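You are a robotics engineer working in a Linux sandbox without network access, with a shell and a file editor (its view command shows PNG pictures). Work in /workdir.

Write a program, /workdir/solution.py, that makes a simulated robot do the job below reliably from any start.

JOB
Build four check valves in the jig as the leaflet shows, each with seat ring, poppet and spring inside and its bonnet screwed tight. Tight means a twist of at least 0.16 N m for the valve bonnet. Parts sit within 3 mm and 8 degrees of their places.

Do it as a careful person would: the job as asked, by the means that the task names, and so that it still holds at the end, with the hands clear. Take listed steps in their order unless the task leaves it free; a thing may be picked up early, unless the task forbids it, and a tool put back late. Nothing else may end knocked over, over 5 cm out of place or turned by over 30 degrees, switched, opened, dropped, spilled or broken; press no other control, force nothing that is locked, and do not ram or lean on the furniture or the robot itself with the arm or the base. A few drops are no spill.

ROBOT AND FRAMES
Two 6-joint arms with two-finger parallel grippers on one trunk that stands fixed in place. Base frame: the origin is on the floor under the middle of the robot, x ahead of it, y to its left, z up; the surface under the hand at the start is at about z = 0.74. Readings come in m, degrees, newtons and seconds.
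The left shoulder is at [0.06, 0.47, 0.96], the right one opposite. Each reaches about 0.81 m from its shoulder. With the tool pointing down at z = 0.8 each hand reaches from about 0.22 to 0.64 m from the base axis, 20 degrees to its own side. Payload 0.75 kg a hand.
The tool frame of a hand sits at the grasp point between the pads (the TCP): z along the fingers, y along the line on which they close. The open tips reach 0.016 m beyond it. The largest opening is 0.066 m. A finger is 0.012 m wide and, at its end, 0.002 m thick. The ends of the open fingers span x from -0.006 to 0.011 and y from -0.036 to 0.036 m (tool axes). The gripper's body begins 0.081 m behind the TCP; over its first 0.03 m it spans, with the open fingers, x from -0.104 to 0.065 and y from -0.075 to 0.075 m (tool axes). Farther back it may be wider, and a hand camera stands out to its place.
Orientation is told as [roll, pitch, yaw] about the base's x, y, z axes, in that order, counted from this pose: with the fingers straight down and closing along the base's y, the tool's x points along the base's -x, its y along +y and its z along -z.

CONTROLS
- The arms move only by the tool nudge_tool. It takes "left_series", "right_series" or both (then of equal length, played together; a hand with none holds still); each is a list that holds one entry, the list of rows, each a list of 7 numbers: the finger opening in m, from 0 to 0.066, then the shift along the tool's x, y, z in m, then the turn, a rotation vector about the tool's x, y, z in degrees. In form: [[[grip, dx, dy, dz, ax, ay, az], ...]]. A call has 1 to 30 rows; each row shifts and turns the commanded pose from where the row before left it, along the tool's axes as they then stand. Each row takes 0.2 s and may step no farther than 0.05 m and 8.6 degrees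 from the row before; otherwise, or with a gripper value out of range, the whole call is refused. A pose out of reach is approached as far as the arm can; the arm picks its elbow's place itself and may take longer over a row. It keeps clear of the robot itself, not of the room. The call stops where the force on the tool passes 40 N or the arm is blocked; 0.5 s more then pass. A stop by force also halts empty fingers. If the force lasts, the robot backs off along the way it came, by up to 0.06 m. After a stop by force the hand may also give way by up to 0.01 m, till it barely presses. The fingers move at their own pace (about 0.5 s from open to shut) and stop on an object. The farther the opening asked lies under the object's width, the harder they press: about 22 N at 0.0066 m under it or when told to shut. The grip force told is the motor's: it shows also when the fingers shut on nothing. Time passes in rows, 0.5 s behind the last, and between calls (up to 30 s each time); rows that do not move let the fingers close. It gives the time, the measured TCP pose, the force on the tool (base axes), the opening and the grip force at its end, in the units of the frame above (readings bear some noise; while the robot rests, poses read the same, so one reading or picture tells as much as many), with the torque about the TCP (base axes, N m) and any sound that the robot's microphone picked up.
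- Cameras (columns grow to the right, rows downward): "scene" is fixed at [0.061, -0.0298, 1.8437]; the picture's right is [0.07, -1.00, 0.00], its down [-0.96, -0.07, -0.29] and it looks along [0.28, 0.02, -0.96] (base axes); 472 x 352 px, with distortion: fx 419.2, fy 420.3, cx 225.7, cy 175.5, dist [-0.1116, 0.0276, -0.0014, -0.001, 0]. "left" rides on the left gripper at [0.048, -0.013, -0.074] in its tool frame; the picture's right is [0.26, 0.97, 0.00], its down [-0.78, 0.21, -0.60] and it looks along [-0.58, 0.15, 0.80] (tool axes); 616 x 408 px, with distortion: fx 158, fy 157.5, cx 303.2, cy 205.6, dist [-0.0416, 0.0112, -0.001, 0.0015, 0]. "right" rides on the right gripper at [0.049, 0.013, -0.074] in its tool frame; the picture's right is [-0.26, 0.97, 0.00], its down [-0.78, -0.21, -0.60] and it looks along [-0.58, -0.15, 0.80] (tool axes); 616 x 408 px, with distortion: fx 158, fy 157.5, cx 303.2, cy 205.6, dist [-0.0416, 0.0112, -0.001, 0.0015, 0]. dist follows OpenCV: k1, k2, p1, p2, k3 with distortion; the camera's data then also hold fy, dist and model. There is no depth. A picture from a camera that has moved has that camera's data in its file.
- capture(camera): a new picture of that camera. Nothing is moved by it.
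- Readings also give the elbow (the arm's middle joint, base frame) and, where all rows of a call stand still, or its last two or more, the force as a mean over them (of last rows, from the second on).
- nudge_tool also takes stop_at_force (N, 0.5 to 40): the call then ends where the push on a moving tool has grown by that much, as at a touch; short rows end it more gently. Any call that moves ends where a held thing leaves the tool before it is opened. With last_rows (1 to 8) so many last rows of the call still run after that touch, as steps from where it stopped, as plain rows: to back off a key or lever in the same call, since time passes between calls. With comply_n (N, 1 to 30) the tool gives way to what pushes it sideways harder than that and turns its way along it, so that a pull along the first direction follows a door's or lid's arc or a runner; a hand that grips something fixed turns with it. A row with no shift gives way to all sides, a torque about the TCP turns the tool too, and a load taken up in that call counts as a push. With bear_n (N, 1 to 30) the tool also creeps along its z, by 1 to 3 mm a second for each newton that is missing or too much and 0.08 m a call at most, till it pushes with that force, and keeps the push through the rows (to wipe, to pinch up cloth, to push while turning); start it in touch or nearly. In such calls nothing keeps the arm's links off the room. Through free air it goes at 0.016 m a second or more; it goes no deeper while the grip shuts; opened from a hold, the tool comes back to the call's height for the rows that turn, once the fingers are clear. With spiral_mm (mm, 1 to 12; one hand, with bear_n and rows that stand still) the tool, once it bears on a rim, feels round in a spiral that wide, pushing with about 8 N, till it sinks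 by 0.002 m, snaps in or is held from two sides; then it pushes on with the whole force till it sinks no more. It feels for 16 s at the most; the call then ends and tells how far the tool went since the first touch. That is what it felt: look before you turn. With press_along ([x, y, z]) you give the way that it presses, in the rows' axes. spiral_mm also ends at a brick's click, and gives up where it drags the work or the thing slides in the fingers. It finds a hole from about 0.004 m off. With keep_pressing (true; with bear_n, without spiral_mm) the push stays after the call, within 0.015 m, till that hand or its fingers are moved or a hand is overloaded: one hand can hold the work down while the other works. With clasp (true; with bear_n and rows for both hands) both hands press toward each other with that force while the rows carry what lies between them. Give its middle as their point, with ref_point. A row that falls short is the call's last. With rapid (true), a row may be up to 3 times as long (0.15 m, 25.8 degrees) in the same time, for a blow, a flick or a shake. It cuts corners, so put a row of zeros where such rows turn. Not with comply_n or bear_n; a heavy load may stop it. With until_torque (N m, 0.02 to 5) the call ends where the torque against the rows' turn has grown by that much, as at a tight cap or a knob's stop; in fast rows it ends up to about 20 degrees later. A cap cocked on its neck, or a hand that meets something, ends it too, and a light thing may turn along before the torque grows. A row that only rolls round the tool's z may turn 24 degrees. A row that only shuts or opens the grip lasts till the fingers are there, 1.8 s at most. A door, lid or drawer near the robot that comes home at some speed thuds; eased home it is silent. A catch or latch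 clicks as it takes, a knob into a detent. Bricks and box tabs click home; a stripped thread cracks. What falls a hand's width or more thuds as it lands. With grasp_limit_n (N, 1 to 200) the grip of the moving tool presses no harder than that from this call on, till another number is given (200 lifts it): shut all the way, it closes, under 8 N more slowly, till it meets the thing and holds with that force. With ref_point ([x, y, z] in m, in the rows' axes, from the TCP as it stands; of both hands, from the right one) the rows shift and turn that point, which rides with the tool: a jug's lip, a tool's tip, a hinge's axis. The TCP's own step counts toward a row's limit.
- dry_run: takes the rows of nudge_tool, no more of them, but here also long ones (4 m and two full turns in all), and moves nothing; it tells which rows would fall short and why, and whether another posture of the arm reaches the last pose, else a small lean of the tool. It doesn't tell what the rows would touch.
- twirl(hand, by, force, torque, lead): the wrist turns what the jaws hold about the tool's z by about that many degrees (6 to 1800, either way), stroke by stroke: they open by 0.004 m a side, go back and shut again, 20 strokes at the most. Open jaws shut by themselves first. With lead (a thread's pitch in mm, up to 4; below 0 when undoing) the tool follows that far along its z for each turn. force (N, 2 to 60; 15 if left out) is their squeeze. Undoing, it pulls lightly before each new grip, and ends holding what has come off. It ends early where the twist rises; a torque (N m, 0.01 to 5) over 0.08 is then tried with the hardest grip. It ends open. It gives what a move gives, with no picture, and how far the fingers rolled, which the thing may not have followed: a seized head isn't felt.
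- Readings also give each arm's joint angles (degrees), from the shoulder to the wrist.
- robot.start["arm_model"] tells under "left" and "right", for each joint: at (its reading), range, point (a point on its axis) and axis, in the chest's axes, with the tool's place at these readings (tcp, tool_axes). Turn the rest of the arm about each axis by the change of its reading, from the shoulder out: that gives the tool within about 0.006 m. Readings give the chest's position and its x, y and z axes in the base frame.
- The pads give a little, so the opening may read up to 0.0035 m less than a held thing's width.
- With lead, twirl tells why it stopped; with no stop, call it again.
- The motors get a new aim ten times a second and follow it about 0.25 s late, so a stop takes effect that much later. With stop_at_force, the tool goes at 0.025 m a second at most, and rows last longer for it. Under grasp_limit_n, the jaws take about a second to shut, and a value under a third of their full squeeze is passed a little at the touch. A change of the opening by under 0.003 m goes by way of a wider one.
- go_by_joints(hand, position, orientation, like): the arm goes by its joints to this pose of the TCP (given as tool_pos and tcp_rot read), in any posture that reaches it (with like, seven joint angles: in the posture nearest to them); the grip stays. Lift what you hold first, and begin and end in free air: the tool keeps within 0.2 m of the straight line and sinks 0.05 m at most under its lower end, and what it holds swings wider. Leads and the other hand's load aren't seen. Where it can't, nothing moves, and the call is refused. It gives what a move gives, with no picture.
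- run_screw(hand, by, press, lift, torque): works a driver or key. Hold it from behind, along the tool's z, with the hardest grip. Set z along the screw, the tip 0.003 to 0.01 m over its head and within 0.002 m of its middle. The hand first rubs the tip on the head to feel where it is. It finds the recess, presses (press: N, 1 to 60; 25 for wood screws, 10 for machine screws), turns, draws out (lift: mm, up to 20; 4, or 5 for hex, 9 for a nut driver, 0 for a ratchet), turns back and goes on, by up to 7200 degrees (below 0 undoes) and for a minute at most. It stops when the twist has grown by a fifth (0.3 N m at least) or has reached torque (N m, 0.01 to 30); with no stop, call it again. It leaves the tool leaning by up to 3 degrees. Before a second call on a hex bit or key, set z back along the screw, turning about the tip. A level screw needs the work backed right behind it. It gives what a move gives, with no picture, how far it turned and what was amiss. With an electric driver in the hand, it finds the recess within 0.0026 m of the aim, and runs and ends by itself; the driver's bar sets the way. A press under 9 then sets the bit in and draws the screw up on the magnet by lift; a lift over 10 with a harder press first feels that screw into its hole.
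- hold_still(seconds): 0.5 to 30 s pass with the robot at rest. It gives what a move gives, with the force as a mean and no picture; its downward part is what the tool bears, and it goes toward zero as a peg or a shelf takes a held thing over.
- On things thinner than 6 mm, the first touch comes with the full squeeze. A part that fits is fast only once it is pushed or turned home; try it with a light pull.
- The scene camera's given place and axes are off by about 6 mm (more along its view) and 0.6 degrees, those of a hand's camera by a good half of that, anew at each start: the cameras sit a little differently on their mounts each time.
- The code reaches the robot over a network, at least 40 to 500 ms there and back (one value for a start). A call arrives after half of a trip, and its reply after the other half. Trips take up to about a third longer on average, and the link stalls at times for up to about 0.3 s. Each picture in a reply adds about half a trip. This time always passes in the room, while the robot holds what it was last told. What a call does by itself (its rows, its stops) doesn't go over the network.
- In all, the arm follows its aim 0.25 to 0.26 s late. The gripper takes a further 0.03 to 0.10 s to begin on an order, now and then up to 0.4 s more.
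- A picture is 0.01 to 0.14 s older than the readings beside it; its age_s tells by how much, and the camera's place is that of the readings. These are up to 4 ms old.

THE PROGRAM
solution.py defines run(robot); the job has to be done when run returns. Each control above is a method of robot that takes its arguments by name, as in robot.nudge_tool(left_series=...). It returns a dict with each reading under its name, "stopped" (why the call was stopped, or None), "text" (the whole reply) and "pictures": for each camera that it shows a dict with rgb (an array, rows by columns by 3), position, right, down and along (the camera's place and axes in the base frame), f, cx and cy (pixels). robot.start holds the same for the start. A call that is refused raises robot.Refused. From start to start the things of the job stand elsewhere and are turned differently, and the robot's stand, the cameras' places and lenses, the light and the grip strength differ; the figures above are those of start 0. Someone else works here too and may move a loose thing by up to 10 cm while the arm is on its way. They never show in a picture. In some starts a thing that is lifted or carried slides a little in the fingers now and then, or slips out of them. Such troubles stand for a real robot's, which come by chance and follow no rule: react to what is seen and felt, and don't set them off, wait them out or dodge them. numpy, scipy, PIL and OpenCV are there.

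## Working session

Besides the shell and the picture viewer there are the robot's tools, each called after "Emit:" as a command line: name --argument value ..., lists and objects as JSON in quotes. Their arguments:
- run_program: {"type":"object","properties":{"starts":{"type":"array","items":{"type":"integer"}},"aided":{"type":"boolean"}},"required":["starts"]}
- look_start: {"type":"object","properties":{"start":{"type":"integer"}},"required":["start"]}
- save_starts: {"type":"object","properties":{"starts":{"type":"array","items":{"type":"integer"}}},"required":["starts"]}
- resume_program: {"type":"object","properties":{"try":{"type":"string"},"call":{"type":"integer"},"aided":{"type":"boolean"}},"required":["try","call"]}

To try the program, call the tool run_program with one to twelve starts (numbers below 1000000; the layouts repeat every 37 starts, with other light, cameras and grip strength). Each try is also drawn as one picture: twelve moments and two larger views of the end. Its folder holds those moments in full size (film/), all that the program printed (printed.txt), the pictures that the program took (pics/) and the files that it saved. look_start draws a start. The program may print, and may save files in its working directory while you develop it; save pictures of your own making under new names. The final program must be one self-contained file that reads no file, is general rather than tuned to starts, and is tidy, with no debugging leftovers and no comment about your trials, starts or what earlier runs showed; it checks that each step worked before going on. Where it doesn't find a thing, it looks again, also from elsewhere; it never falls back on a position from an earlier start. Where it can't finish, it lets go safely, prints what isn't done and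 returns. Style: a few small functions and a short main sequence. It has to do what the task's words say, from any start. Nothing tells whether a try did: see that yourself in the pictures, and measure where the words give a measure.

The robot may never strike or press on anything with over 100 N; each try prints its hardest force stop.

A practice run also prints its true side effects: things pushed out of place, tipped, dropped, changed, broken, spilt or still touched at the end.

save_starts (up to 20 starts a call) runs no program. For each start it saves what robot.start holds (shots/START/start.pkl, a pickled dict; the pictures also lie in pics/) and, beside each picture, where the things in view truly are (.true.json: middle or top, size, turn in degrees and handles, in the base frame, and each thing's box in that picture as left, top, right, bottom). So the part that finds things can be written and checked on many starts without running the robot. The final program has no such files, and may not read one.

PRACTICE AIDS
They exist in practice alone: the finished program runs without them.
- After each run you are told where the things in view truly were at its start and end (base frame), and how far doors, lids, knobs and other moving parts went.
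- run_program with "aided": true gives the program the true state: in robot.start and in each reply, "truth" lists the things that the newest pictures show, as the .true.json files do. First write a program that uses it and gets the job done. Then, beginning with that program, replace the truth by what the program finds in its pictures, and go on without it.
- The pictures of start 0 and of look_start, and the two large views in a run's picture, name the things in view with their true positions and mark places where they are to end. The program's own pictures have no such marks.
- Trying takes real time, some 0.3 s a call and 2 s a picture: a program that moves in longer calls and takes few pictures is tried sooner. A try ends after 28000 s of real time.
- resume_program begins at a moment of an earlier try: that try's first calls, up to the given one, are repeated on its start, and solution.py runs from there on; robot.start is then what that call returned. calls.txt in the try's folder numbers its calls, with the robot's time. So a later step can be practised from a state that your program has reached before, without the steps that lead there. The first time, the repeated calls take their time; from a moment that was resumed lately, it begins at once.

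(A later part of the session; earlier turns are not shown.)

```bash
cd /workdir; cat src/e_*.py src/f_*.py
```

```text
# ---------------------------------------------------------------- the parts, and finding them

def prism(radius, low, high, sides=24):
    """The corners of an upright prism given in mm; radius is the distance of its sides."""
    angle = (np.arange(2 * sides) + 0.5) * 2 * np.pi / sides
    radius = radius / np.cos(np.pi / sides)
    return np.c_[radius * np.cos(angle), radius * np.sin(angle), np.repeat([low, high], sides)] * MM


class Kind:
    """A kind of part, with its shape and its look in its material's map. The measures are in mm:

    grip is how high and how wide it is gripped; heights are those of its foot over the nest's floor
    where it begins to go in, where it is let go, and where it then rests."""

    def __init__(self, name, material, grip, heights, shape, patches):
        self.name, self.material, self.shape, self.patches = name, material, shape, patches
        self.grip_height, self.grip_width, self.entry, self.release, self.seat = np.r_[grip, heights] * MM
        self.six_sided, self.opening = material == "brass", self.grip_width + 12 * MM
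        self.radius, self.height = norm(shape.points[:, :2], axis=1).max(), shape.points[:, 2].max()


BODY = Kind("body", "brass", (21, 29.5), (10.4, 0, 0),
            Shape((6, [(16, 0), (16, 14), (0, 14), (0, 0)]),
                  (48, [(15, 14), (15, 26), (14.1, 27), (14.1, 38), (13.3, 40), (11.5, 40), (11.5, 14)])),
            [(1, prism(16, 0, 14, 6)), (1, prism(14.3, 14, 40)), (1.6, prism(11.5, 40, 40))])
RING = Kind("seat ring", "white", (5.7, 20), (40, 36, 14),
            Shape((48, [(10.5, 0), (10.5, 6.8), (10, 7.3), (6.1, 7.3), (6.1, 0)])),
            [(0.2, prism(10.5, 0, 7)), (1, prism(10.5, 7, 7)), (-0.3, prism(6.1, 7, 7))])
POPPET = Kind("poppet", "steel", (16, 9), (40, 31, 22),
              Shape((48, [(9.25, 0), (10, 0.8), (10, 5.4), (4.6, 5.4), (4.6, 23.6), (3.5, 26), (0, 26), (0, 0)])),
              [(1, prism(10, 1, 5.4)), (1, prism(4.6, 5, 26))])
SPRING = Kind("spring", "dark", (13, 14.5), (48, 33, 28),
              Shape((48, [(7.75, 0), (7.75, 20), (5.6, 20), (5.6, 0)])),
              [(1, prism(7.75, 0, 20))])
BONNET = Kind("bonnet", "brass", (13, 34), (40, 32.5, 33),
              Shape((6, [(17, 0), (17, 22), (0, 22), (0, 0)]),
                    (48, [(15.2, 22), (15.2, 23.5), (13.4, 25.6), (7.3, 25.6), (7.3, 44), (6.9, 46), (4.1, 46), (4.1, 22)])),
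              [(1, prism(17, 0, 22, 6)), (1, prism(7.3, 22, 46)), (0.3, prism(4.1, 46, 46))])
KINDS = BODY, RING, POPPET, SPRING, BONNET


def materials(view):
    """How much each pixel looks like each material, judged against the green of the table."""
    r, g, b = np.moveaxis(view.rgb + 1, 2, 0)
    table = (g > 1.12 * r) & (g > 0.95 * b) & (b > 0.9 * r) & (g > 50) & (view.hidden == 0)
    green = np.median(view.rgb[table], 0) if table.sum() > 500 else np.float32([115, 150, 150])
    r, g, b = np.moveaxis((view.rgb + 1) / green, 2, 0)

    def ramp(value, low, high):
        return np.clip((value - low) / (high - low), 0, 1)
    brass, warm = ramp((r - b) / (r + b), 0.17, 0.35), (r - g) / (r + g)
    return {"brass": brass * (1 + 0.6 * ramp(warm, 0.24, 0.32)), "white": r * (1 - brass),
            "steel": ramp(warm, 0.01, 0.1) * ramp(g, 0.45, 0.65) * (1 - brass),
            "dark": ramp(np.maximum(r * 0.8, b), 0.85, 0.45)}


def table_grid(low, high, height):
    x, y = np.meshgrid(*(np.arange(a, b, 2 * MM) for a, b in zip(low, high)))
    return np.dstack([x, y, np.full_like(x, height)])


def peaks(likeness, least):
    return (likeness == cv2.dilate(likeness, np.ones((13, 13)))) & (likeness > least)


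def match(view, image, kind, pose, reach):
    """Slide a part's look by up to reach pixels over its material's map. Gives the best likeness and pose."""
    outlines = [view.pixel(at(pose, corners)) for _, corners in kind.patches]
    corners = np.vstack(outlines)
    margin = 2 + 0.12 * np.ptp(corners, axis=0).min()
    low, high = np.int32(corners.min(0) - margin), np.int32(corners.max(0) + margin + 2)
    if np.mean(view.shows(corners)) < 0.9:
        return 0, pose
    look = np.zeros((high - low)[::-1] * 3, np.float32)
    for (value, _), outline in zip(kind.patches, outlines):
        cv2.fillConvexPoly(look, cv2.convexHull(np.int32(((outline - low) * 3 + 1) * 16)), value, shift=4)
    look = cv2.GaussianBlur(look, (0, 0), 2)[1::3, 1::3]
    window = cv2.getRectSubPix(image, (high - low + 2 * reach).tolist(), ((low + high - 1) / 2).tolist())
    _, likeness, _, place = cv2.minMaxLoc(cv2.matchTemplate(window, look, cv2.TM_CCOEFF_NORMED))
    middle = pose[:3, 3] + kind.height / 2 * UP
    slope = (view.pixel(middle + np.eye(3)[:2] * MM) - view.pixel(middle)) / MM
    return likeness, frame(np.r_[np.linalg.solve(slope.T, np.subtract(place, reach)), 0]) @ pose


def detect(view, kinds=KINDS):
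    """The upright parts that a view shows, best first, as (likeness, kind, pose)."""
    eye, maps, found = view.pose[:3, 3], materials(view), []
    far = 1.4 * (eye[2] - TABLE)
    for kind in kinds:
        grid = table_grid(np.maximum(eye[:2] - far, (0.2, -0.62)), np.minimum(eye[:2] + far, (0.83, 0.58)),
                          TABLE + kind.height / 2)
        radius, pixels = np.hypot(*np.mgrid[-17:18, -17:18]) * 2 * MM - kind.radius, view.pixel(grid)
        inner, outer = radius < 0, np.abs(radius - 8 * MM) < 5 * MM
        contrast = cv2.filter2D(sample(maps["steel" if kind is RING else kind.material], pixels), -1,
                                inner / inner.sum() - outer / outer.sum())
        spots = peaks(contrast, 0.4) & view.shows(pixels) & (norm(grid[..., :2] - eye[:2], axis=2) < far)
        for spot, strength in zip(grid[spots], contrast[spots]):
            reach = int(kind.height / 3 * view.focal[0] / norm(spot - eye)) + 2
            pose = match(view, maps[kind.material], kind, frame(np.r_[spot[:2], TABLE + 2 * MM]), reach)[1]
            likeness, pose = max((match(view, maps[kind.material], kind, pose @ frame(turn=yaw * UP), 2)
                                  for yaw in np.radians(range(0, 60 if kind.six_sided else 1, 10))), key=first)
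            found.append((likeness + 0.17 * (kind is RING) + min(0, strength - 0.6), kind, pose))
    return apart([f for f in found if f[0] > 0.7])


def first(row):
    return row[0]


def apart(found):
    """Of things found at one place, keep the likeliest."""
    kept = []
    for row in sorted(found, key=first, reverse=True):
        if all(norm(row[2][:2, 3] - other[2][:2, 3]) > 24 * MM for other in kept):
            kept.append(row)
    return kept


def track(view, kind, pose, spread, covers=(), reaches=(3, 2, 1.5)):
    """Refine a part's pose by those of its edges that the covers (shape, pose) leave in sight.

    spread is its doubt in its own axes (mm, degrees). Gives the pose and the share of edges found."""
    middle = frame(kind.grip_height * UP)

    def placed(x):
        return pose @ middle @ frame(x[:3], x[3:]) @ inv(middle)

    def edges_at(seen):
        edges, outline = kind.shape.seen_from(inv(seen)[:3, 3])
        edges = edges[view.shows(view.pixel(edges[:, :3], seen)) & (outline | (kind is not SPRING))]
        for shape, place in covers:
            points = at(inv(place) @ view.pose @ seen, edges[:, :3])
            edges = edges[~shape.blocks(points, at(inv(place), view.pose[:3, 3]) - points)]
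        return edges
    x, _, share = follow(view, view.rgb, edges_at, lambda x: inv(view.pose) @ placed(x),
                         0.3 * np.r_[np.multiply(spread[:3], MM), np.radians(spread[3:])] + 1e-6, reaches, 14)
    return placed(x), share


def best_shifted(view, kind, pose, shifts):
    """Of a pose shifted in these ways, the one whose edges fall on the strongest steps of colour."""
    seen = inv(view.pose) @ pose
    edges, outline = kind.shape.seen_from(inv(seen)[:3, 3])
    edges = edges[outline | (kind is not SPRING)]
    across, pixels = view.normals(edges, seen)[1], view.pixel(at(pose, edges[:, :3]) + shifts[:, None])
    steps = norm(sample(view.rgb, pixels + 0.7 * across) - sample(view.rgb, pixels - 0.7 * across), axis=2)
    score = np.sum(np.minimum(steps / 50, 1) * view.shows(pixels), 1) / (view.shows(pixels).sum(1) + 5)
    return frame(shifts[np.argmax(score - 12 * norm(shifts, axis=1))]) @ pose


def locate(view, kind, guesses, spread, covers=()):
    """Track a part from several guesses. Gives the fit that finds most of its edges, near the first guess if as good."""
    fits = [track(view, kind, guess, spread, covers) for guess in guesses]
    return max(fits, key=lambda fit: fit[1] - 15 * norm(fit[0][:3, 3] - guesses[0][:3, 3]))


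def turned(kind, pose):
    """A pose, and for a six-sided part the other ways that it may be turned."""
    return [pose @ frame(turn=yaw * UP) for yaw in np.radians(range(0, 60 if kind.six_sided else 1, 12))]


# ---------------------------------------------------------------- the bench, and ways across it

def walls(x0, y0, x1, y1):
    return [(x0, y0, x1, y0, 12, 2), (x0, y1, x1, y1, 12, 2), (x0, y0, x0, y1, 12, 2), (x1, y0, x1, y1, 12, 2)]


# Keep-out blocks round the jig (ahead, left; mm): two corners, top, rounding.
FIXTURES = MM * np.array(
    [(-50, -134, 50, 134, 12, 0), (0, -96, 0, 96, 22.5, 29), (-130, -900, 70, -443, 66, 0), (-160, 610, 90, 900, 60, 0)]
    + [(115 + 0.577 * z, y0, 320, y1, z + 10, 0) for z in range(0, 270, 15) for y0, y1 in ((-212, 212), (-950, -528), (555, 980))])
TRAY_WALLS = MM * np.array(walls(-188, 173, 79, 353) + walls(-188, -343, 79, -163))
FINGER_POINTS = np.vstack([np.linspace(FINGER_BLOCKS[0, :4], FINGER_BLOCKS[0, 4:], 8).reshape(-1, 3), FINGER_BLOCKS[1]])
GRIPPER_POINTS = np.vstack([box_points((-25, 25), (-75, 75), (-81, -115), 25), box_points((-108, -60), (-21, 21), (-90, -140), 30),
                            box_points((45, 72), (-23, 23), (-70, -95), 12), box_points((-35, 35), (-35, 35), (-130, -200), 40)])
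LEANS, HEADINGS = range(10, 46, 5), np.arange(-130, 131, 5)


def yaw_of(pose):
    return np.degrees(np.arctan2(pose[1, 0], pose[0, 0]))


def heading_of(tool):
    return np.degrees(np.arctan2(-tool[0, 1], tool[1, 1]))


def lean_of(tool):
    return np.degrees(np.arctan2(-tool[2, 0], -tool[2, 2]))


def sixth(degrees):
    """The least turn that a six-sided thing cannot tell from this one."""
    return (degrees + 30) % 60 - 30


def rest_pose(hand):
    return tips_at([0.33, 0.36 * hand.sign, 0.97], 0, -20 * hand.sign)


class Part:
    """A part and its pose: in the world, or in the tool's frame while it is a hand's load."""

    def __init__(self, kind, pose):
        self.kind, self.pose = kind, pose

    @property
    def grip_point(self):
        return at(self.pose, self.kind.grip_height * UP)


class Bench:
    """What is known to stand where: the jig, the loose parts, and the parts in each nest."""

    def __init__(self, hands, jig):
        self.hands, self.jig, self.loose, self.valves = hands, jig, [], [[] for _ in NESTS]
        self.station = jig @ frame([0, 0, TABLE - PLATE], -np.pi / 2 * UP)
        self.nests = [jig @ frame(nest) for nest in NESTS]
        self.tight, self.failures, self.phantoms = set(), [], []

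    @property
    def parts(self):
        return self.loose + sum(self.valves, [])

    def blocks(self, but=()):
        rows = []
        for part in self.parts:
            if part not in but:
                x, y, z = at(inv(self.station), part.pose[:3, 3])
                rows.append((x, y, x, y, z + part.kind.height, part.kind.radius))
        return np.vstack([FIXTURES, *rows])

    def gaps(self, points, blocks):
        """How far each point lies beside each block, and how far over it."""
        p = at(inv(self.station), points)[:, None]
        beside = norm(np.maximum(np.maximum(blocks[:, :2] - p[..., :2], p[..., :2] - blocks[:, 2:4]), 0), axis=2)
        return beside - blocks[:, 5], p[..., 2] - blocks[:, 4]

    def room(self, points, blocks):
        """The least distance between these points and the blocks."""
        return np.hypot(*np.maximum(self.gaps(points, blocks), 0)).min(initial=1)

    def of_kind(self, kind):
        return [part for part in self.loose if part.kind is kind]

    def missing(self, kind):
        """How many parts of a kind are not known to be anywhere."""
        return len(NESTS) - sum(part.kind is kind for part in self.parts)

    def unfinished(self):
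        lacks = [[kind.name for kind in KINDS[len(valve):]] + ["tightening"] for valve in self.valves]
        return "; ".join(f"valve {n + 1} from the right lacks {', '.join(lack)}" for n, lack in enumerate(lacks) if n not in self.tight)

    def notice(self, found):
        """Take in the detected parts that are new; doubtful ones only while their kind is short."""
        for likeness, kind, pose in found:
            if (likeness > (0.72 if self.missing(kind) > 0 else 0.84) and self.room(pose[None, :3, 3], FIXTURES) > 2 * MM
                    and all(apart_by(part.pose, pose) > 20 * MM for part in self.loose)
                    and sum(part.kind is kind and apart_by(part.pose, pose) < 10 * MM for part in self.phantoms) < 2):
                self.loose.append(Part(kind, pose))

    def costs(self, hand, point, lean, opening, but):
        """For each heading, how awkward it is to have the fingertips at a point (infinite if impossible)."""
        costs, blocks = np.full(len(HEADINGS), np.inf), self.blocks(but)
        blocks = blocks[self.gaps(point[None], blocks)[0][0] < 0.22]
        fingers, ahead = both_fingers(FINGER_POINTS, opening), bearing(hand, point)
        for k in np.flatnonzero(np.abs(HEADINGS - ahead) < 80):
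            pose = tips_at(point, lean, HEADINGS[k])
            if hand.reaches(pose) and hand.reaches(frame(0.065 * UP) @ pose):
                room = min(1.5 * self.room(at(pose, fingers), blocks), self.room(at(pose, GRIPPER_POINTS), blocks))
                if room > 0.7 * MM:
                    room = min(room, 2.5 * MM + self.room(at(pose, fingers), TRAY_WALLS))
                    costs[k] = (30 * MM / min(room, 30 * MM)) + ((HEADINGS[k] - ahead) / 50) ** 2
        return costs + max(0, 0.05 - hand.sign * point[1]) * 10

    def clear_way(self, hand, poses):
        """These poses at the heights where the hand and its load pass over everything, and what that way costs.

        It is high enough for a part that stands where none is known; a load is best carried over bare table."""
        points = np.vstack([both_fingers(FINGER_POINTS[::3], max(hand.grip, 0.034)), GRIPPER_POINTS])
        if hand.load:
            points = np.vstack([points, at(hand.load.pose, prism(hand.load.kind.radius / MM, 0, 0, 6))])
        blocks, heights, cost = np.vstack([self.blocks(), TRAY_WALLS, (-2, -2, 2, 2, 46 * MM, 0)]), [], 0
        for pose in poses:
            beside, over = self.gaps(at(pose, points), blocks)
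            heights.append(pose[2, 3] + (14 if hand.load else 32) * MM - over[beside < 10 * MM].min())
            cost += 0.08 * bool(hand.load and beside[-6:, :-1].min() < 8 * MM)
        heights[0], heights[-1] = max(heights[0], poses[0][2, 3]), max(heights[-1], poses[-1][2, 3])
        steps = np.arange(len(poses))
        heights = (heights - 20 * MM * np.maximum(np.abs(steps - steps[:, None]) - 1, 0)).max(1)
        way = [frame((height - pose[2, 3]) * UP) @ pose for height, pose in zip(heights, poses)]
        return cost + np.sum(heights - TABLE) + 100 * sum(not hand.reaches(pose, 0.2) for pose in way), way

    def travel(self, hand, goal):
        """Send the other hand to rest, and go to a pose."""
        for other in self.hands:
            if other is not hand and norm(other.pose[:3, 3] - rest_pose(other)[:3, 3]) > 0.04:
                self.go(other, rest_pose(other))
        self.go(hand, goal)

    def go(self, hand, goal):
        """Go to a pose over everything else, with the fingers turned more upright where the arm needs that."""
        hand.offset, ways = np.eye(4), []
        start = hand.pose
        aside = unit(np.cross(goal[:3, 3] - start[:3, 3], UP))
        for tilt in np.radians([0, 12, 24]):
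            vias = [frame(aside * detour) @ pose @ frame(turn=[0, tilt, 0]) for pose in between(start, goal, 1, 360, 4)[:3]
                    for detour in ((0, -0.04, 0.04, -0.08, 0.08, -0.14, 0.14) if hand.load else (0, -0.12, 0.12))]
            ways += [self.clear_way(hand, [start] + between(start, via, 0.02, 6) + between(via, goal, 0.02, 6))
                     for via in vias if via[0, 3] > min(self.jig[0, 3] - 0.18, start[0, 3] - MM, goal[0, 3] - MM)]
            cost, way = min(ways, key=first)
            if cost < 100:
                break
        stretch = 10 if hand.load else 20
        for k in range(0, len(way), stretch):
            hand.move(*way[k:k + stretch], pace=0.018 if hand.load else 0.03)
        hand.move(goal, rests=1)
```

```bash
cd /workdir; cat src/g_*.py
```

```text
# ---------------------------------------------------------------- looking round and planning

def set_up(hands):
    """Calibrate both arms at the jig."""
    for _ in range(3):
        sightings = []
        try:
            for hand in hands:
                hand.bend = np.zeros(9)
                hand.jump(rest_pose(hand))
            for hand in hands:
                jig = calibrate(hand, sightings)
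                hand.move(rest_pose(hand), pace=0.04)
            return Bench(hands, jig)
        except Mishap as mishap:
            print("trying again:", mishap)
    raise Stuck("the arms could not be calibrated at the jig")


def survey(bench):
    """Look over the whole bench with both hands and list the loose parts anew; look from elsewhere if some are short."""
    found = []
    for ahead, aside in ((0, 0), (-0.05, 0.09), (0.02, -0.07)):
        for hand in bench.hands:
            bench.travel(hand, rest_pose(hand))
            hand.grip = 0
            for x, y, lean, heading in ((0.33, 0.36, 8, 0), (0.33, 0.1, 8, -10), (0.48, 0.1, 25, -20), (0.47, 0.36, 15, 0), (0.6, 0.36, 24, 0)):
                hand.move(tips_at([x + ahead, (y + aside) * hand.sign, 0.94], lean, heading * hand.sign), rests=1, pace=0.03)
                found += detect(hand.look())
        bench.loose = []
        bench.notice(apart(found))
        if all(bench.missing(kind) <= 0 for kind in KINDS):
            return


def looking_at(hand, point):
    """The most upright pose with the fingertips at a point, or as near to it as the arm gets."""
    while True:
        for lean in LEANS:
            pose = tips_at(point, lean, bearing(hand, point))
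            if hand.reaches(pose):
                return pose
        point = point + 0.02 * unit(rest_pose(hand)[:3, 3] - point)


def search(bench, hand, point):
    """Look from close by for a part that has come to lie near a point, and then everywhere."""
    hand.grip = 0
    for ahead, aside in ((0, 0), (-0.07, 0.05), (-0.04, -0.08), (0.05, 0)):
        spot = np.array([np.clip(point[0] + ahead, 0.28, bench.jig[0, 3] + 0.08), point[1] + aside, TABLE + 0.14])
        if any(bench.missing(kind) > 0 for kind in KINDS):
            bench.travel(hand, looking_at(hand, spot))
            bench.notice(detect(hand.look()))
    if any(bench.missing(kind) > 0 for kind in KINDS):
        survey(bench)


def free_spot(bench, hand, lean, kind):
    """A roomy place on the table where this hand can stand a part, as near as may be to the front of the jig."""
    spots = table_grid((bench.jig[0, 3] - 0.18, -0.4), (bench.jig[0, 3] + 0.04, 0.4), TABLE)[::8, ::8].reshape(-1, 3)
    room = bench.gaps(spots, np.vstack([bench.blocks(), TRAY_WALLS]))[0].min(1)
    for spot in spots[np.argsort(0.15 * norm(spots - bench.jig[:3, 3] + [0.12, 0, 0], axis=1) - np.minimum(room, 0.045))]:
        if (hand.reaches(tips_at(spot + 0.01 * UP, lean, bearing(hand, spot)), 1.5)
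                and bench.costs(hand, spot + kind.grip_height * UP, lean, kind.opening, ()).min() < 8):
            break
    return frame(spot)


def plan(bench, parts, n=None):
    """The least awkward way to bring one of these parts to nest n, or else to a free spot.

    Gives hand, part, lean, the heading to take it, the place and the heading to put it; or None."""
    options = []
    for hand, lean in itertools.product(bench.hands, LEANS):
        put = None
        for part in parts:
            kind = part.kind
            take = bench.costs(hand, part.grip_point, lean, kind.opening, [part])
            for its_hand, pose, heading in bench.failures:
                take += (apart_by(pose, part.pose) < 15 * MM) * (1 + 4 * (its_hand is hand) * (np.abs(HEADINGS - heading) < 25))
            if np.isfinite(take).any() and put is None:
                place = free_spot(bench, hand, lean, kind) if n is None else bench.nests[n] @ frame(kind.release * UP)
                put = bench.costs(hand, at(place, kind.grip_height * UP), lean, kind.opening, () if n is None else bench.valves[n])
            if put is not None:
                cost = take[:, None] + put + lean / (7 if kind is RING else 15) + np.abs(HEADINGS[:, None] - HEADINGS) / 200
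                if kind is BODY and n is not None:
                    cost[np.abs(sixth(HEADINGS[:, None] - yaw_of(part.pose) - HEADINGS + yaw_of(place))) > 2.5] = np.inf
                if kind is BONNET:
                    cost[np.abs(sixth(HEADINGS - yaw_of(part.pose) + 30)) > 2.5] = np.inf
                i, j = np.unravel_index(cost.argmin(), cost.shape)
                options.append((cost[i, j], hand, part, lean, HEADINGS[i], place, HEADINGS[j]))
    cost, *best = min(options, key=first, default=[np.inf])
    return best if np.isfinite(cost) else None


# ---------------------------------------------------------------- taking a part and setting it down

STILL, SQUEEZED, SLID = ((0, 0),) * 3, ((-3.5, 3.5), (-1, 1), (0, 0)), ((0, 0), (0, 0), (-10, 1))


def sight_loose(view, part, doubt, least=0.4):
    """Refine a standing part's pose, given its doubt in mm."""
    shifts = box_points((-doubt, doubt), (-doubt, doubt), (-0.7 * doubt, 0.7 * doubt), doubt)
    guesses = turned(part.kind, part.pose) + [frame(shift) @ part.pose for shift in shifts]
    pose, share = locate(view, part.kind, guesses, [doubt, doubt, doubt, 0, 0, 15 * part.kind.six_sided])
    if share < least:
        raise Mishap(f"the {part.kind.name} is no longer where it was")
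    part.pose = pose


def approach(bench, hand, part, lean, heading):
    """Hover over a part, see it and its neighbours anew, and give the heading to grip it with."""
    kind, hand.grip = part.kind, part.kind.opening
    bench.travel(hand, tips_at(part.pose[:3, 3] + (kind.height + 0.04) * UP, lean, heading))
    view = hand.look()
    found = detect(view)
    bench.notice([row for row in found if row[0] > 0.84])
    bench.loose.remove(part)
    bench.phantoms.append(part)
    part.pose = next((pose for _, its_kind, pose in found if its_kind is kind and apart_by(pose, part.pose) < 20 * MM), part.pose)
    sight_loose(view, part, 3.5, 0.52)
    bench.phantoms.pop()
    heading += sixth(yaw_of(part.pose) + 30 - heading) * (kind is BONNET)
    if np.isinf(bench.costs(hand, part.grip_point, lean, hand.grip - 4 * MM, ())[np.abs(HEADINGS - heading) < 7]).all():
        bench.loose.append(part)
        raise Mishap(f"there is no longer room to grip the {kind.name} from this side")
    return heading


def pick(bench, hand, part, lean, heading):
    """Close in on a part by sight, grip it, and see how it sits in the fingers."""
    kind = part.kind
    heading = approach(bench, hand, part, lean, heading)
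    hand.move(tips_at(part.pose[:3, 3] + (kind.height + 0.012) * UP, lean, heading), rests=1)
    sight_loose(hand.look(), part, 3)
    for attempt in range(4):
        hand.settle(tips_at(part.grip_point, lean, heading), 1.3 * MM, (0.6 if kind is RING else 1.2) * MM)
        sight_loose(hand.look(), part, 1.5)
        if (np.abs(at(hand.pose, TIP) - part.grip_point) < np.array([1.6, 1.6, 1 if kind is RING else 2]) * MM).all():
            break
    else:
        raise Mishap(f"the fingers do not get down round the {kind.name}")
    hand.set_grip(0)
    if abs(hand.read("gripper_width") - kind.grip_width) > 2.5 * MM:
        raise Mishap(f"the {kind.name} was not gripped")
    hand.load, hand.origin = Part(kind, inv(hand.pose) @ part.pose), (frame(part.pose[:3, 3]), heading)
    hand.load.pose[1, 3] -= hand.load.grip_point[1]
    sight_load(hand, hand.look(), shifts=SQUEEZED)


def sight_load(hand, view, covers=(), shifts=STILL):
    """Refine the load's pose, trying shifts within these bounds (mm out, aside and up); then hide it in the view."""
    kind, tool = hand.load.kind, view.pose @ inv(hand.mount)
    if hand.read("gripper_width") < 4 * MM:
        raise Mishap(f"the {kind.name} has slipped out")
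    shifts = at(frame(turn=np.radians(heading_of(tool)) * UP), box_points(*shifts, 0.4))
    guess = best_shifted(view, kind, tool @ hand.load.pose, shifts)
    pose, share = track(view, kind, guess, [0.7, 0.7, 0.7, 2, 2, 3 * kind.six_sided], covers)
    if share < 0.5 and kind.six_sided:
        tipped = [tool @ frame(TIP, [0, tilt, 0]) @ frame(-TIP) @ inv(tool) @ guess for tilt in np.radians([0, -7, 7, -14, 14])]
        pose, share = locate(view, kind, tipped + turned(kind, guess), [1, 1, 1, 4, 4, 12], covers)
    hand.load.pose = inv(tool) @ pose
    view.hide(at(pose, kind.shape.points))
    return share


def holding_over(hand, place, height, heading, keyed=False):
    """The tool's pose with the load upright at this height over a place; a keyed load keeps its flats in line."""
    turn = heading - heading_of(place @ inv(hand.load.pose))
    return place @ frame(height * UP, np.radians(turn - keyed * sixth(turn)) * UP) @ inv(hand.load.pose)


def load_over(hand, place):
    return at(inv(place) @ hand.pose, hand.load.pose[:3, 3])


def lower(hand, place, height, heading, keyed=False, wiggle=0):
    """Lower the load by small steps until its foot is at this height over a place, or rests on something."""
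    stalls = 0
    for _ in range(20):
        before = load_over(hand, place)[2]
        if before < height + 0.7 * MM or stalls == 3:
            break
        hand.move(holding_over(hand, place, max(before - (3 + stalls) * MM, height - MM), heading, keyed), learn=0, sinking=True)
        if wiggle and stalls and before - load_over(hand, place)[2] < 0.6 * MM and before > height + 2.5 * MM:
            hand.wiggle(wiggle + stalls * MM)
        stalls = stalls + 1 if before - load_over(hand, place)[2] < 0.6 * MM else 0


def let_go(hand):
    """Ease off, open and rise."""
    kind, hand.load = hand.load.kind, None
    hand.steer([hand.joints], learn=0)
    hand.set_grip(kind.opening)
    hand.rise(kind.height - kind.grip_height + 0.03)


def set_down(bench, hand, place, heading):
    """Stand the load on the table, or just beside that place if something else has come to stand there."""
    bench.travel(hand, holding_over(hand, place, 60 * MM, heading))
    view = hand.look()
    sight_load(hand, view, shifts=SLID)
    bench.notice([row for row in detect(view) if row[0] > 0.84])
    if any(apart_by(part.pose, place) < part.kind.radius + hand.load.kind.radius + 4 * MM for part in bench.loose):
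        place = free_spot(bench, hand, lean_of(hand.pose), hand.load.kind)
        bench.travel(hand, holding_over(hand, place, 60 * MM, heading))
    hand.move(holding_over(hand, place, 14 * MM, heading), rests=1)
    sight_load(hand, hand.look(), shifts=SLID)
    lower(hand, place, -6 * MM, heading)
    bench.loose.append(Part(hand.load.kind, frame(place[:3, 3], np.radians(yaw_of(hand.pose @ hand.load.pose)) * UP)))
    let_go(hand)


# ---------------------------------------------------------------- putting a part in its valve

def covers_of(bench, n, count=None):
    return [(NEST, bench.nests[n])] + [(part.kind.shape, part.pose) for part in bench.valves[n][:count]]


def look_at_jig(bench, hand):
    """Take a picture, and correct the arm's readings by where it shows the jig."""
    view = hand.look()
    plain = view.hidden.copy()
    for part in bench.parts:
        view.hide(at(part.pose, part.kind.shape.points))
    if hand.load:
        view.hide(at(hand.load.pose, hand.load.kind.shape.points), inv(hand.mount))
    seen, _, share = track_jig(view, inv(view.pose) @ bench.jig, (5, 3, 2, 1.5))
    if share < 0.45:
        raise Mishap("the jig is not where it was")
    hand.offset = bench.jig @ inv(view.pose @ seen) @ hand.offset
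    view.pose, view.hidden = bench.jig @ inv(seen), plain
    return view


def sight_target(bench, hand, n, slid=False):
    """Look at the load and at what it is to go in or on. Gives the pose, on the nest's floor, to centre it on."""
    view, place = look_at_jig(bench, hand), bench.nests[n].copy()
    if sight_load(hand, view, covers_of(bench, n), SLID if slid else STILL) < 0.3 and slid:
        raise Mishap(f"the {hand.load.kind.name} is not seen in the fingers")
    if bench.valves[n]:
        index = 2 if hand.load.kind is SPRING else 0
        guide = bench.valves[n][index]
        pose, share = track(view, guide.kind, guide.pose, [1, 1, 0.5, 0, 0, 2 * guide.kind.six_sided], covers_of(bench, n, index))
        place[:2, 3] = (pose if share > 0.35 else guide.pose)[:2, 3]
    return place


def insert(bench, hand, n, heading):
    """Carry the load to a nest, feel it in, and let go once it is seen to be inside."""
    kind, keyed = hand.load.kind, hand.load.kind is BODY
    bench.travel(hand, holding_over(hand, bench.nests[n], kind.entry + 14 * MM, heading, keyed))
    place = sight_target(bench, hand, n, slid=True)
    for _ in range(6):
        hand.move(holding_over(hand, place, kind.entry + 5 * MM, heading, keyed), rests=1)
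        place = sight_target(bench, hand, n)
        hand.settle(holding_over(hand, place, kind.entry + 2.5 * MM, heading, keyed), 0.6 * MM, 1.5 * MM, 10)
        lower(hand, place, kind.release, heading, keyed, 3 * MM)
        miss = load_over(hand, sight_target(bench, hand, n))
        if miss[2] < (kind.entry + kind.release) / 2 + MM and norm(miss[:2]) < 2.2 * MM:
            return let_go(hand)
    raise Mishap(f"the {kind.name} does not go in")


def sight_placed(bench, hand, kind, n, heights):
    """Look for a part on top of valve n at one of these heights. Gives its pose, or None."""
    view, covers = look_at_jig(bench, hand), covers_of(bench, n, KINDS.index(kind))
    guesses = [pose for height in heights for pose in turned(kind, bench.nests[n] @ frame(height * UP))]
    pose, share = locate(view, kind, guesses, [1, 1, 2, 0, 0, 15 * kind.six_sided], covers)
    return pose if share > (0.4 if kind.six_sided else 0.3) else None


def confirm(bench, hand, kind, n):
    """See that a part rests in its place; if it is not seen, look from above, and then whether it has gone astray."""
    seat = bench.nests[n] @ frame(kind.seat * UP)
    pose = sight_placed(bench, hand, kind, n, [kind.seat])
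    if pose is None:
        bench.travel(hand, looking_at(hand, seat[:3, 3] + [0.01, 0, 0.075]))
        pose = sight_placed(bench, hand, kind, n, [kind.seat])
    if pose is None:
        search(bench, hand, seat[:3, 3])
        if bench.missing(kind) <= 0:
            raise Mishap(f"the {kind.name} has not stayed in the valve")
    bench.valves[n].append(Part(kind, seat if pose is None else pose))


def empty(bench, hand):
    """Get a hand into free air, with its load stood back where it came from."""
    width = hand.read("gripper_width")
    if width < 4 * MM:
        hand.load = None
    elif hand.grip == 0 and not hand.load:
        hand.set_grip(min(OPEN, width + 14 * MM))
    if hand.adrift or hand.pose[2, 3] < TABLE + 0.1:
        hand.rise(0.03)
    if hand.load:
        set_down(bench, hand, *hand.origin)


def recover(bench):
    """Empty the hands, and find whatever has gone astray."""
    for hand in bench.hands:
        empty(bench, hand)
    hand = min(bench.hands, key=lambda hand: hand.pose[2, 3])
    search(bench, hand, at(hand.pose, TIP))


def persist(bench, step, *details):
    """Do a step, and after a mishap clear up and begin it again."""
    for attempt in range(12):
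        try:
            if attempt:
                recover(bench)
            return step(bench, *details)
        except Mishap as mishap:
            trouble = mishap
            print("trying again:", mishap)
    raise Stuck(str(trouble))


def bring(bench, parts, n=None):
    """Put one of these parts in valve n, or else on a free spot. False if there is no way to."""
    way = plan(bench, parts, n)
    if way:
        hand, part, lean, take, place, put = way
        bench.failures.append((hand, part.pose, take))
        pick(bench, hand, part, lean, take)
        if n is None:
            set_down(bench, hand, place, put)
        else:
            insert(bench, hand, n, put)
            confirm(bench, hand, part.kind, n)
        bench.failures.pop()
    return bool(way)


def clear_behind_jig(bench):
    """Fetch the parts from between the jig and the leaflet, where built valves would bar the way."""
    for _ in range(8):
        behind = [part for part in bench.loose if (np.abs(at(inv(bench.station), part.pose[:3, 3])[:2] - (0.1, 0)) < (0.06, 0.135)).all()]
        if not any(bring(bench, [part]) for part in behind):
            return


def fit(bench, kind, n):
    """Bring a part of this kind into valve n, by way of a free spot if no one hand reaches both."""
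    for turn in range(1, 6):
        if bring(bench, bench.of_kind(kind), n):
            return
        if turn == 3 or not bring(bench, bench.of_kind(kind)):
            survey(bench)
    raise Stuck(f"no {kind.name} is to be found within reach")


# ---------------------------------------------------------------- screwing a bonnet tight

WIDE, TIGHT_HEIGHT, TIGHT_TWIST = 0.05, 28 * MM, 0.35


def plan_strokes(bench, n):
    """The hand, lean and middle heading with most room for strokes of a sixth of a turn."""
    options = []
    for hand in bench.hands:
        for lean in LEANS:
            costs = bench.costs(hand, at(bench.nests[n], 44 * MM * UP), lean, WIDE, bench.valves[n])
            worst = np.max([np.roll(costs, k) for k in range(-6, 7)], 0) + lean / 15
            options.append((worst.min(), hand, lean, HEADINGS[worst.argmin()]))
    cost, *best = min(options, key=first)
    if np.isinf(cost):
        raise Stuck("there is no room to turn the bonnet")
    return best


def twist(hand):
    return hand.read("moment") @ hand.pose[:3, 2]


def screw(bench, n):
    """Turn a bonnet clockwise stroke by stroke until it is felt to be tight and seen to be down."""
    hand, lean, middle = plan_strokes(bench, n)
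    bonnet = bench.valves[n][-1]

    def arc(start, end, height=44 * MM):
        return [tips_at(np.r_[bonnet.pose[:2, 3], PLATE + height], lean, heading)
                for heading in np.linspace(start, end, 2 + int(abs(end - start) / 5))]

    def sight():
        pose = sight_placed(bench, hand, BONNET, n, [30.5 * MM, TIGHT_HEIGHT, BONNET.seat])
        if pose is None:
            raise Mishap("the bonnet is not seen on its valve")
        bonnet.pose = pose

    hand.grip = WIDE
    bench.travel(hand, arc(middle, middle, 0.095)[0])
    sight()
    start = middle + sixth(yaw_of(bonnet.pose) + 30 - middle)
    hand.move(*arc(middle, start, 0.085))
    for stroke in range(30):
        hand.settle(arc(start, start)[0], MM, MM, 4)
        if stroke % 6 == 0:
            look_at_jig(bench, hand)
            hand.settle(arc(start, start)[0], MM, MM, 4)
        hand.set_grip(0)
        try:
            hand.move(*arc(start, middle - 30)[1:], learn=0.3, rests=2, until_torque=0.25)
        except Stopped:
            pivot = frame(bonnet.pose[:3, 3] + hand.aim[:3, 3] - hand.pose[:3, 3])
            for _ in range(3):
                if twist(hand) > -TIGHT_TWIST:
                    hand.send([pivot @ frame(turn=np.radians(-3) * UP) @ inv(pivot) @ hand.aim], rests=3)
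        felt = -twist(hand)
        hand.set_grip(WIDE)
        if felt > TIGHT_TWIST or hand.adrift:
            break
        start = middle + 30
        hand.move(*arc(middle - 30, start)[1:])
    hand.rise(0.05)
    sight()
    if felt < TIGHT_TWIST or bonnet.pose[2, 3] > PLATE + TIGHT_HEIGHT + 2 * MM:
        raise Mishap("the bonnet is not yet tight")
    bench.tight.add(n)


# ---------------------------------------------------------------- the job

def build(bench):
    """Follow the leaflet: one kind of part after the other, each for all four valves."""
    persist(bench, survey)
    persist(bench, clear_behind_jig)
    for kind, n in itertools.product(KINDS, np.argsort([abs(nest[1, 3]) for nest in bench.nests])):
        persist(bench, fit, kind, n)
        if kind is BONNET:
            persist(bench, screw, n)


def park(bench):
    for hand in bench.hands:
        empty(bench, hand)
        bench.travel(hand, rest_pose(hand))


def run(robot):
    hands, bench = [Hand(robot, side) for side in SHOULDER], None
    try:
        bench = set_up(hands)
        build(bench)
    except Stuck as reason:
        print("stopped:", reason)
        print("not done:", bench.unfinished() if bench else "all four valves")
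    try:
        if bench:
            persist(bench, park)
    except Stuck as reason:
        print("the hands could not be parked:", reason)
```

```bash
cd /workdir; cat logwrap.py devlib.py e14.py t64.py t63.py ed.py
```

```text
import pickle, base64, io, sys, time, traceback
np.set_printoptions(precision=4, suppress=True, linewidth=200)
LOG = []; CALLS = [globals().get('BASE', 0)]; TXT = open('log.txt', 'w'); RB = []; _print = print
def mm(p): return (np.asarray(p)*1e3).round(1)
def say(*a): _print(CALLS[0], *a, file=TXT, flush=True)
def print(*a): say('PRINT', *a); _print(CALLS[0], *a)
def note(*a): LOG.append(('note', {}, {'note': a}))
class Logged:
    def __init__(s, r):
        s.r = r; s.start = r.start; s.Refused = r.Refused; LOG.append(('start', {}, r.start)); s.truth = r.start.get('truth'); RB.append(s)
    def __getattr__(s, n):
        def f(**k):
            r = getattr(s.r, n)(**k); CALLS[0] += 1; keep = dict(r, call=CALLS[0]); s.truth = r.get('truth', s.truth)
            keep['pictures'] = {c: dict(p, rgb=None) for c, p in r.get('pictures', {}).items()}
            LOG.append((n, k, keep))
            odd = [l for l in r['text'].split('\n') if not l.startswith(('left', 'right', 'chest', 'time', 'truth', 'stops so', 'stopped'))] if n != 'capture' else []
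            if odd or r['stopped']: say('   !', n, r['stopped'], str(odd)[:300])
            return r
        return f
def tr(name, p):
    T = [t for t in RB[0].truth or [] if name in t['name']]
    if not T: return ''
    t = min(T, key=lambda t: norm(np.array(t['centre'])-p))
    return 'T%s z%s tilt %s yaw %s' % (mm(np.array(t['centre'][:2])-p[:2]), mm(np.array(t['foot_top_z'])-PLATE), t['tilt'], t['yaw'])
def checkpoint(name, B, *more):
    keep = [(h.robot, h.reading) for h in B.hands]
    for h in B.hands: h.robot = h.reading = None
    class P(pickle.Pickler):
        def persistent_id(s, o): return o.name if isinstance(o, Kind) else '#'+o.__name__ if isinstance(o, type) and globals().get(o.__name__) is o and 'scipy' not in o.__module__ else None
    f = io.BytesIO(); P(f).dump((B, *more)); note('checkpoint', name, CALLS[0], f.getvalue())
    for h, k in zip(B.hands, keep): h.robot, h.reading = k
def restore(robot):
    class U(pickle.Unpickler):
        def persistent_load(s, o): return globals()[o[1:]] if o[0]=='#' else [k for k in KINDS if k.name == o][0]
    x = U(io.BytesIO(base64.b64decode(STATE))).load()
    for h in x[0].hands: h.robot, h.reading = robot, robot.start; h.__dict__.setdefault('posture', [50, 15, 0, 80, 0, 84, 50]); h.__dict__.setdefault('origin', None); h.__dict__.setdefault('trim', np.zeros(6))
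    x[0].__dict__.setdefault('tight', set()); x[0].__dict__.setdefault('failures', []); x[0].__dict__.setdefault('phantoms', [])
    return x
def hook(name, before=None, after=None, owner=None):
    f = getattr(owner, name) if owner else globals().get(name)
    if f is None: return
    def g(*a, **k):
        if before: before(*a, **k)
        r = f(*a, **k)
        if after: after(r, *a, **k)
        return r
    if owner: setattr(owner, name, g)
    else: globals()[name] = g
def _desc(p): return '%s yaw %.1f tilt %.1f' % (mm(p[:3,3]), yaw_of(p), np.degrees(np.arccos(min(1, p[2,2]))))
LAST = {}
def _tracked(r, view, kind, pose, *a, **k): note('fit', kind.name, inv(view.pose)@r[0], r[1]); LAST['share'] = r[1]
_track = track; _locate = locate
def track(view, kind, *a, **k):
    r = _track(view, kind, *a, **k)
    if not LAST.get('multi'): _tracked(r, view, kind, None)
    return r
def locate(view, kind, *a, **k):
    LAST['multi'] = True; r = _locate(view, kind, *a, **k); LAST['multi'] = False; _tracked(r, view, kind, None)
    return r
hook('track_jig', after=lambda r, *a, **k: (note('jig', r[0], r[2]), LAST.update(jig=r[2])))
hook('look', after=lambda v, h: note('view', h.side, v.pose, h.mount, v.opening), owner=Hand)
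hook('survey', after=lambda r, B, *a: say('survey', [(p.kind.name[:3], *mm(p.pose[:2,3]).round().astype(int).tolist()) for p in B.loose], [sum(p.kind is k for p in B.loose) for k in KINDS]))
hook('pick', lambda B, h, p, *a: say(' pick', p.kind.name, h.side, a, _desc(p.pose)),
     lambda r, B, h, p, *a: say('   gripped', mm(h.read('gripper_width')), h.read('grasp_force'), mm(p.grip_point-TIP)))
hook('sight_loose', after=lambda r, v, p, *a: say('   loose', _desc(p.pose), '%.2f' % LAST['share'], tr(p.kind.name, p.pose[:3,3])))
def _load0(h, *a, **k): LAST['load'] = h.load.pose.copy()
def _load1(r, h, *a, **k):
    d = vector(inv(LAST['load'])@h.load.pose); w = h.pose@h.load.pose
    say('   load', mm(h.load.grip_point-TIP), 'change', mm(d[:3]), np.degrees(d[3:]).round(1), '%.2f' % r, 'w', mm(h.read('gripper_width')), tr(h.load.kind.name, w[:3,3]))
hook('sight_load', _load0, _load1)
hook('sight_target', after=lambda r, B, h, n, *a, **k: say('   target', mm(r[:2,3]-B.nests[n][:2,3]), '%.2f' % LAST['share'], 'jig %.2f' % LAST['jig'], 'off', mm(at(h.offset, r[:3,3])-r[:3,3]), 'AT', mm(load_over(h, r))))
hook('insert', lambda B, h, n, hd: say(' insert', n, hd))
hook('set_down', lambda B, h, p, *a: say(' set_down', mm(p[:3,3]), a))
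hook('lower', lambda h, p, *a: say('   lower from', mm(load_over(h, p))), lambda r, h, p, *a: say('   lowered to', mm(load_over(h, p)), h.read('force')))
hook('wiggle', after=lambda r, h, *a: say('     wiggled', a, mm(at(h.pose, TIP)), h.read('force')), before=lambda h, *a: say('     wiggle', mm(at(h.pose, TIP)), h.read('force')), owner=Hand)
hook('settle', before=lambda h, *a, **k: LAST.update(c=CALLS[0]), after=lambda r, h, g, *a, **k: CALLS[0]-LAST['c'] > 4 and say('     settle', r, CALLS[0]-LAST['c'], mm(at(h.pose, TIP)-at(g, TIP))), owner=Hand)
hook('confirm', after=lambda r, B, h, k, n: say('   CONFIRM', k.name, n, _desc(inv(B.nests[n])@B.valves[n][-1].pose), '%.2f' % LAST['share'], tr(k.name, B.nests[n][:3,3]+.03*UP)))
hook('sight_placed', after=lambda r, B, h, k, n, *a: say('   placed', k.name, n, r is not None and _desc(inv(B.nests[n])@r), '%.2f' % LAST['share']))
hook('plan_strokes', after=lambda r, B, n: say(' strokes', n, r[0].side, r[1:]))
hook('twist', after=lambda r, h: say('   twist %.2f' % r, 'w', mm(h.read('gripper_width')), 'hd %.1f' % heading_of(h.pose)))
DONE = []
_persist = persist
def persist(B, step, *d):
    key = ' '.join([step.__name__]+[getattr(x, 'name', str(x)) for x in d])
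    if globals().get('SKIP') and not DONE and key != SKIP: return
    if globals().get('STOP') and key.startswith(STOP): raise KeyboardInterrupt
    DONE.append(key); say('STEP', key, 't=%.0f' % max(h.reading['time_s'] for h in B.hands)); checkpoint(key, B)
    return _persist(B, step, *d)
if globals().get('SKIP'):
    set_up = lambda hands: restore(RB[0])[0]
    _init = Hand.__init__
    Hand.__init__ = lambda s, *a: None
_run = run
def run(robot):
    t = time.time()
    try: _run(Logged(robot))
    except KeyboardInterrupt: pass
    except Exception:
        say(traceback.format_exc()); raise
    finally:
        pickle.dump(LOG, open('log.pkl', 'wb')); say('END real %.0f s' % (time.time()-t))
import glob,pickle,json,sys,time
for _f in sorted(glob.glob('/workdir/src/[a-y]_*.py')): exec(compile(open(_f).read(),_f,'exec'))
np.set_printoptions(precision=4,suppress=True,linewidth=200)
def mm(p): return (np.asarray(p)*1e3).round(1)
def save(n,im): cv2.imwrite(n,np.clip(im[...,::-1] if im.ndim==3 else im,0,255).astype(np.uint8))
def draw(view,items,sc=3,crop=None,gamma=1,r=4):
    rgb=view.rgb if crop is None else cv2.getRectSubPix(view.rgb,(crop[2],crop[3]),(crop[0]+(crop[2]-1)/2,crop[1]+(crop[3]-1)/2))
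    o=np.array([0,0] if crop is None else crop[:2])
    im=np.clip(cv2.resize(255*(rgb/255)**gamma,None,fx=sc,fy=sc,interpolation=cv2.INTER_CUBIC),0,255).astype(np.uint8)
    for uv,col in items:
        for p in np.reshape(uv,(-1,2)):
            if np.abs(p).max()<2000: cv2.circle(im,tuple(np.round(((p-o+.5)*sc-.5)*4).astype(int).tolist()),r,col,-1,cv2.LINE_AA,2)
    return im
def tile(ims,n):
    h=max(i.shape[0] for i in ims); w=max(i.shape[1] for i in ims)
    ims=[np.pad(i,((0,h-i.shape[0]),(0,w-i.shape[1]),(0,0))) for i in ims]; ims+=[ims[0]*0]*(-len(ims)%n)
    return np.vstack([np.hstack(ims[i:i+n]) for i in range(0,len(ims),n)])
def label(im,t):
    im=np.ascontiguousarray(im); cv2.putText(im,t,(3,13),0,.45,(0,0,0),3); cv2.putText(im,t,(3,13),0,.45,(255,255,0),1); return im
KN={k.name:k for k in KINDS}
class Fake:
    def __init__(s,start): s.start=start
def run_dir(r): return r if '/' in r else glob.glob('/workdir/runs/'+('%03d_start%s'%(int(r.split(':')[0]),r.split(':')[1])))[0]
_C={}
def load_log(run):
    run=run_dir(run)
    if run not in _C: _C.clear(); _C[run]=pickle.load(open(run+'/log.pkl','rb'))
    return _C[run]
def views(run,want=None):
    L=load_log(run); reading=None
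    cs=[r['call'] for n,k,r in L if n=='capture']; files=dict(zip(cs,sorted(glob.glob(run_dir(run)+'/pics/*.png'),key=lambda f:int(f.split('/')[-1].split('_')[0]))[-len(cs):]))
    for i,(n,k,r) in enumerate(L):
        if 'left_tool_pos' in r: reading=r
        if n=='capture' and (want is None or r['call'] in want):
            ns=[]
            for m,_,q in L[i+1:i+200]:
                if m!='note': break
                ns.append(q['note'])
            p=r['pictures'][k['camera']]; vn=[x for x in ns if x[0]=='view']
            if not vn: continue
            _,side,pose,mount,opening=vn[0]; v=View(dict(p,rgb=cv2.imdecode(p['rgb'],1) if p['rgb'] is not None else cv2.imread(files[r['call']])[...,::-1].copy()),pose); v.picture=p
            v.side,v.mount,v.opening,v.notes,v.call,v.truth,v.reading=side,mount,opening,ns,r['call'],r.get('truth'),reading
            Hand.hide_fingers(v,v); yield v
def overlay(v):
    it=[]; best={}
    for n in v.notes:
        if n[0]=='fit' and (n[1] not in best or n[3]>best[n[1]][3]-.03): best[n[1]]=n
        if n[0]=='jig': it.append((v.pixel(jig_edges(v,n[1])[:,:3],n[1]),(0,0,255)))
    for n in best.values():
        e,o=KN[n[1]].shape.seen_from(inv(n[2])[:3,3]); it.append((v.pixel(e[:,:3],n[2]),(255,0,0)))
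    return it
def state(run,key=None):
    import io
    class U(pickle.Unpickler):
        def persistent_load(s,o): return globals()[o[1:]] if o[0]=='#' else KN[o]
    c=[r['note'] for n,k,r in load_log(run) if n=='note' and r['note'][0]=='checkpoint' and key in (None,r['note'][1])][0]
    B=U(io.BytesIO(c[3])).load()[0]; rd=[r for n,k,r in load_log(run) if r.get('call',0)<=c[2] and 'left_tool_pos' in r][-1]
    for h in B.hands: h.reading=rd
    return B
def crops(items,mode='co',n=6):
    ims=[]
    for run,calls in items:
        for v in views(run,set(calls)):
            it=overlay(v) if 'o' in mode else []
            if 'f' in mode: im=draw(v,it,1,r=2)
            else:
                u=v.pixel(TIP,inv(v.mount)); im=draw(v,it,2.2,(int(u[0])-55,int(u[1])-100,110,130),r=3)
            ims.append(label(im,'%s %d %s'%(run,v.call,' '.join('%.2f'%n[-1] for n in v.notes if n[0] in('fit','jig'))[:30])))
    save('v/a.png',tile(ims,min(len(ims),n)))
def track_of(run,name,near,rad=.15):
    """print changes in the truth of things of this name"""
    seen={}
    for n,k,r in load_log(run):
        for t in r.get('truth') or []:
            if name in t['name'] and norm(np.array(t['centre'][:2])-near)<rad:
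                key=(tuple(np.round(np.array(t['centre'])/.003)),round(t['tilt']/10))
                if key not in seen: seen[key]=1; print(r.get('call'),n,mm(t['centre']),t['tilt'],t['yaw'])
def big(items,n=4,w=170,h=150,sc=2.0,ov=True):
    ims=[]
    for run,calls in items:
        for v in views(run,set(calls)):
            u=v.pixel(TIP,inv(v.mount)); ims.append(label(draw(v,overlay(v) if ov else [],sc,(int(u[0])-w//2,int(u[1])-h+35,w,h),r=3),'%s %d'%(run,v.call)))
    save('v/a.png',tile(ims,n))

def run(robot):
    hands = [Hand(robot, side) for side in SHOULDER]
    out = []; rng = np.random.default_rng(int(robot.start['left_tool_pos'][0] * 1e4))
    for h in hands: h.jump(rest_pose(h))
    for h in hands:
        send = h.send
        def spy(*a, **k):
            send(*a, **k); path.append(at(h.pose, TIP))
        h.send = spy
        for k in range(10):
            while True:
                p = np.array([rng.uniform(0.42, 0.52), h.sign * rng.uniform(-0.1, 0.12), 0.81]); lean = rng.uniform(10, 40)
                pose = tips_at(p, lean, bearing(h, p) + rng.uniform(-40, 40))
                if h.reaches(pose) and h.reaches(frame(0.05 * UP) @ pose): break
            path = []; p[2] += 0.02; pose[2, 3] += 0.02; h.settled = k % 2
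            h.move(frame(0.03 * UP) @ pose, frame(0.014 * UP) @ pose, rests=1)
            path = [at(h.pose, TIP)]
            h.sink(TIP, p - 5 * MM * UP, p[2] + MM)
            out.append((np.array(path) - p, lean, norm((p - SHOULDER[h.side])[:2]), unit((p - SHOULDER[h.side])[:2])))
            h.move(frame(0.04 * UP) @ h.pose)
        h.move(rest_pose(h))
    pickle.dump(out, open('out.pkl', 'wb'))
import pickle,numpy as np,sys,glob
np.set_printoptions(precision=1,suppress=True,linewidth=200)
R=[]
for d in glob.glob('runs/%s_*'%sys.argv[1]):
  for P,lean,r,u in pickle.load(open(d+'/out.pkl','rb')):
    P=P*1e3; Q=np.c_[P[:,:2]@u,P[:,:2]@[-u[1],u[0]],P[:,2]]
    k=np.argmax(P[:,2]<0); f=P[k-1,2]/(P[k-1,2]-P[k,2]); e=Q[k-1]*(1-f)+Q[k]*f
    R.append((len(P)-1,np.hypot(*e[:2]),np.hypot(*Q[k:,:2].T).max(),P[-1,2],e[0],e[1]))
    if len(sys.argv)>2 and len(R)<=int(sys.argv[2]): print('lean %.0f r %.2f'%(lean,r),' '.join('%.1f,%.1f,%.1f'%tuple(q) for q in Q))
R=np.array(R); np.set_printoptions(precision=2)
for i,n in enumerate(['calls','entry','inside','endz','radial','tangential']): print(n,np.percentile(R[::2,i],[0,10,50,75,90,100]),np.percentile(R[1::2,i],[0,10,50,75,90,100]))
from devlib import *
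import re
def placed(run,name):
    out=[]
    for l in open(run_dir(run)+'/log.txt'):
        m=re.match(r'(\d+) +placed (\w+)',l)
        if m and m.group(2)==name: out.append(int(m.group(1)))
    return out
if __name__=='__main__':
    ims=[]; name=sys.argv[1]
    for s in sys.argv[2:]:
        run='27:'+s
        for v in views(run,set(placed(run,name))):
            f=[n for n in v.notes if n[0]=='fit'][-1]
            u=v.pixel(np.array([0,0,0.01]),f[2]); eye=inv(f[2])[:3,3]
            ims.append(label(draw(v,[],2.4,(int(u[0])-32,int(u[1])-40,64,70)),'%s %d %.2f %d'%(s,v.call,f[3],np.degrees(np.arctan2(norm(eye[:2]),eye[2])))))
    save('v/a.png',tile(ims,9))
import os
def _p(f):
    for c in (f,'/workdir/'+f,'/workdir/src/'+f):
        if os.path.exists(c): return c
    raise FileNotFoundError(f)
def sub(f,a,b,n=1):
    f=_p(f); s=open(f).read(); assert a in s,(f,a); open(f,'w').write(s.replace(a,b,n))
def cut(f,a,b,new):
    """replace from the start of a up to (not including) b"""
    f=_p(f); s=open(f).read(); i=s.index(a); j=s.index(b,i) if b else len(s); open(f,'w').write(s[:i]+new+s[j:])
```

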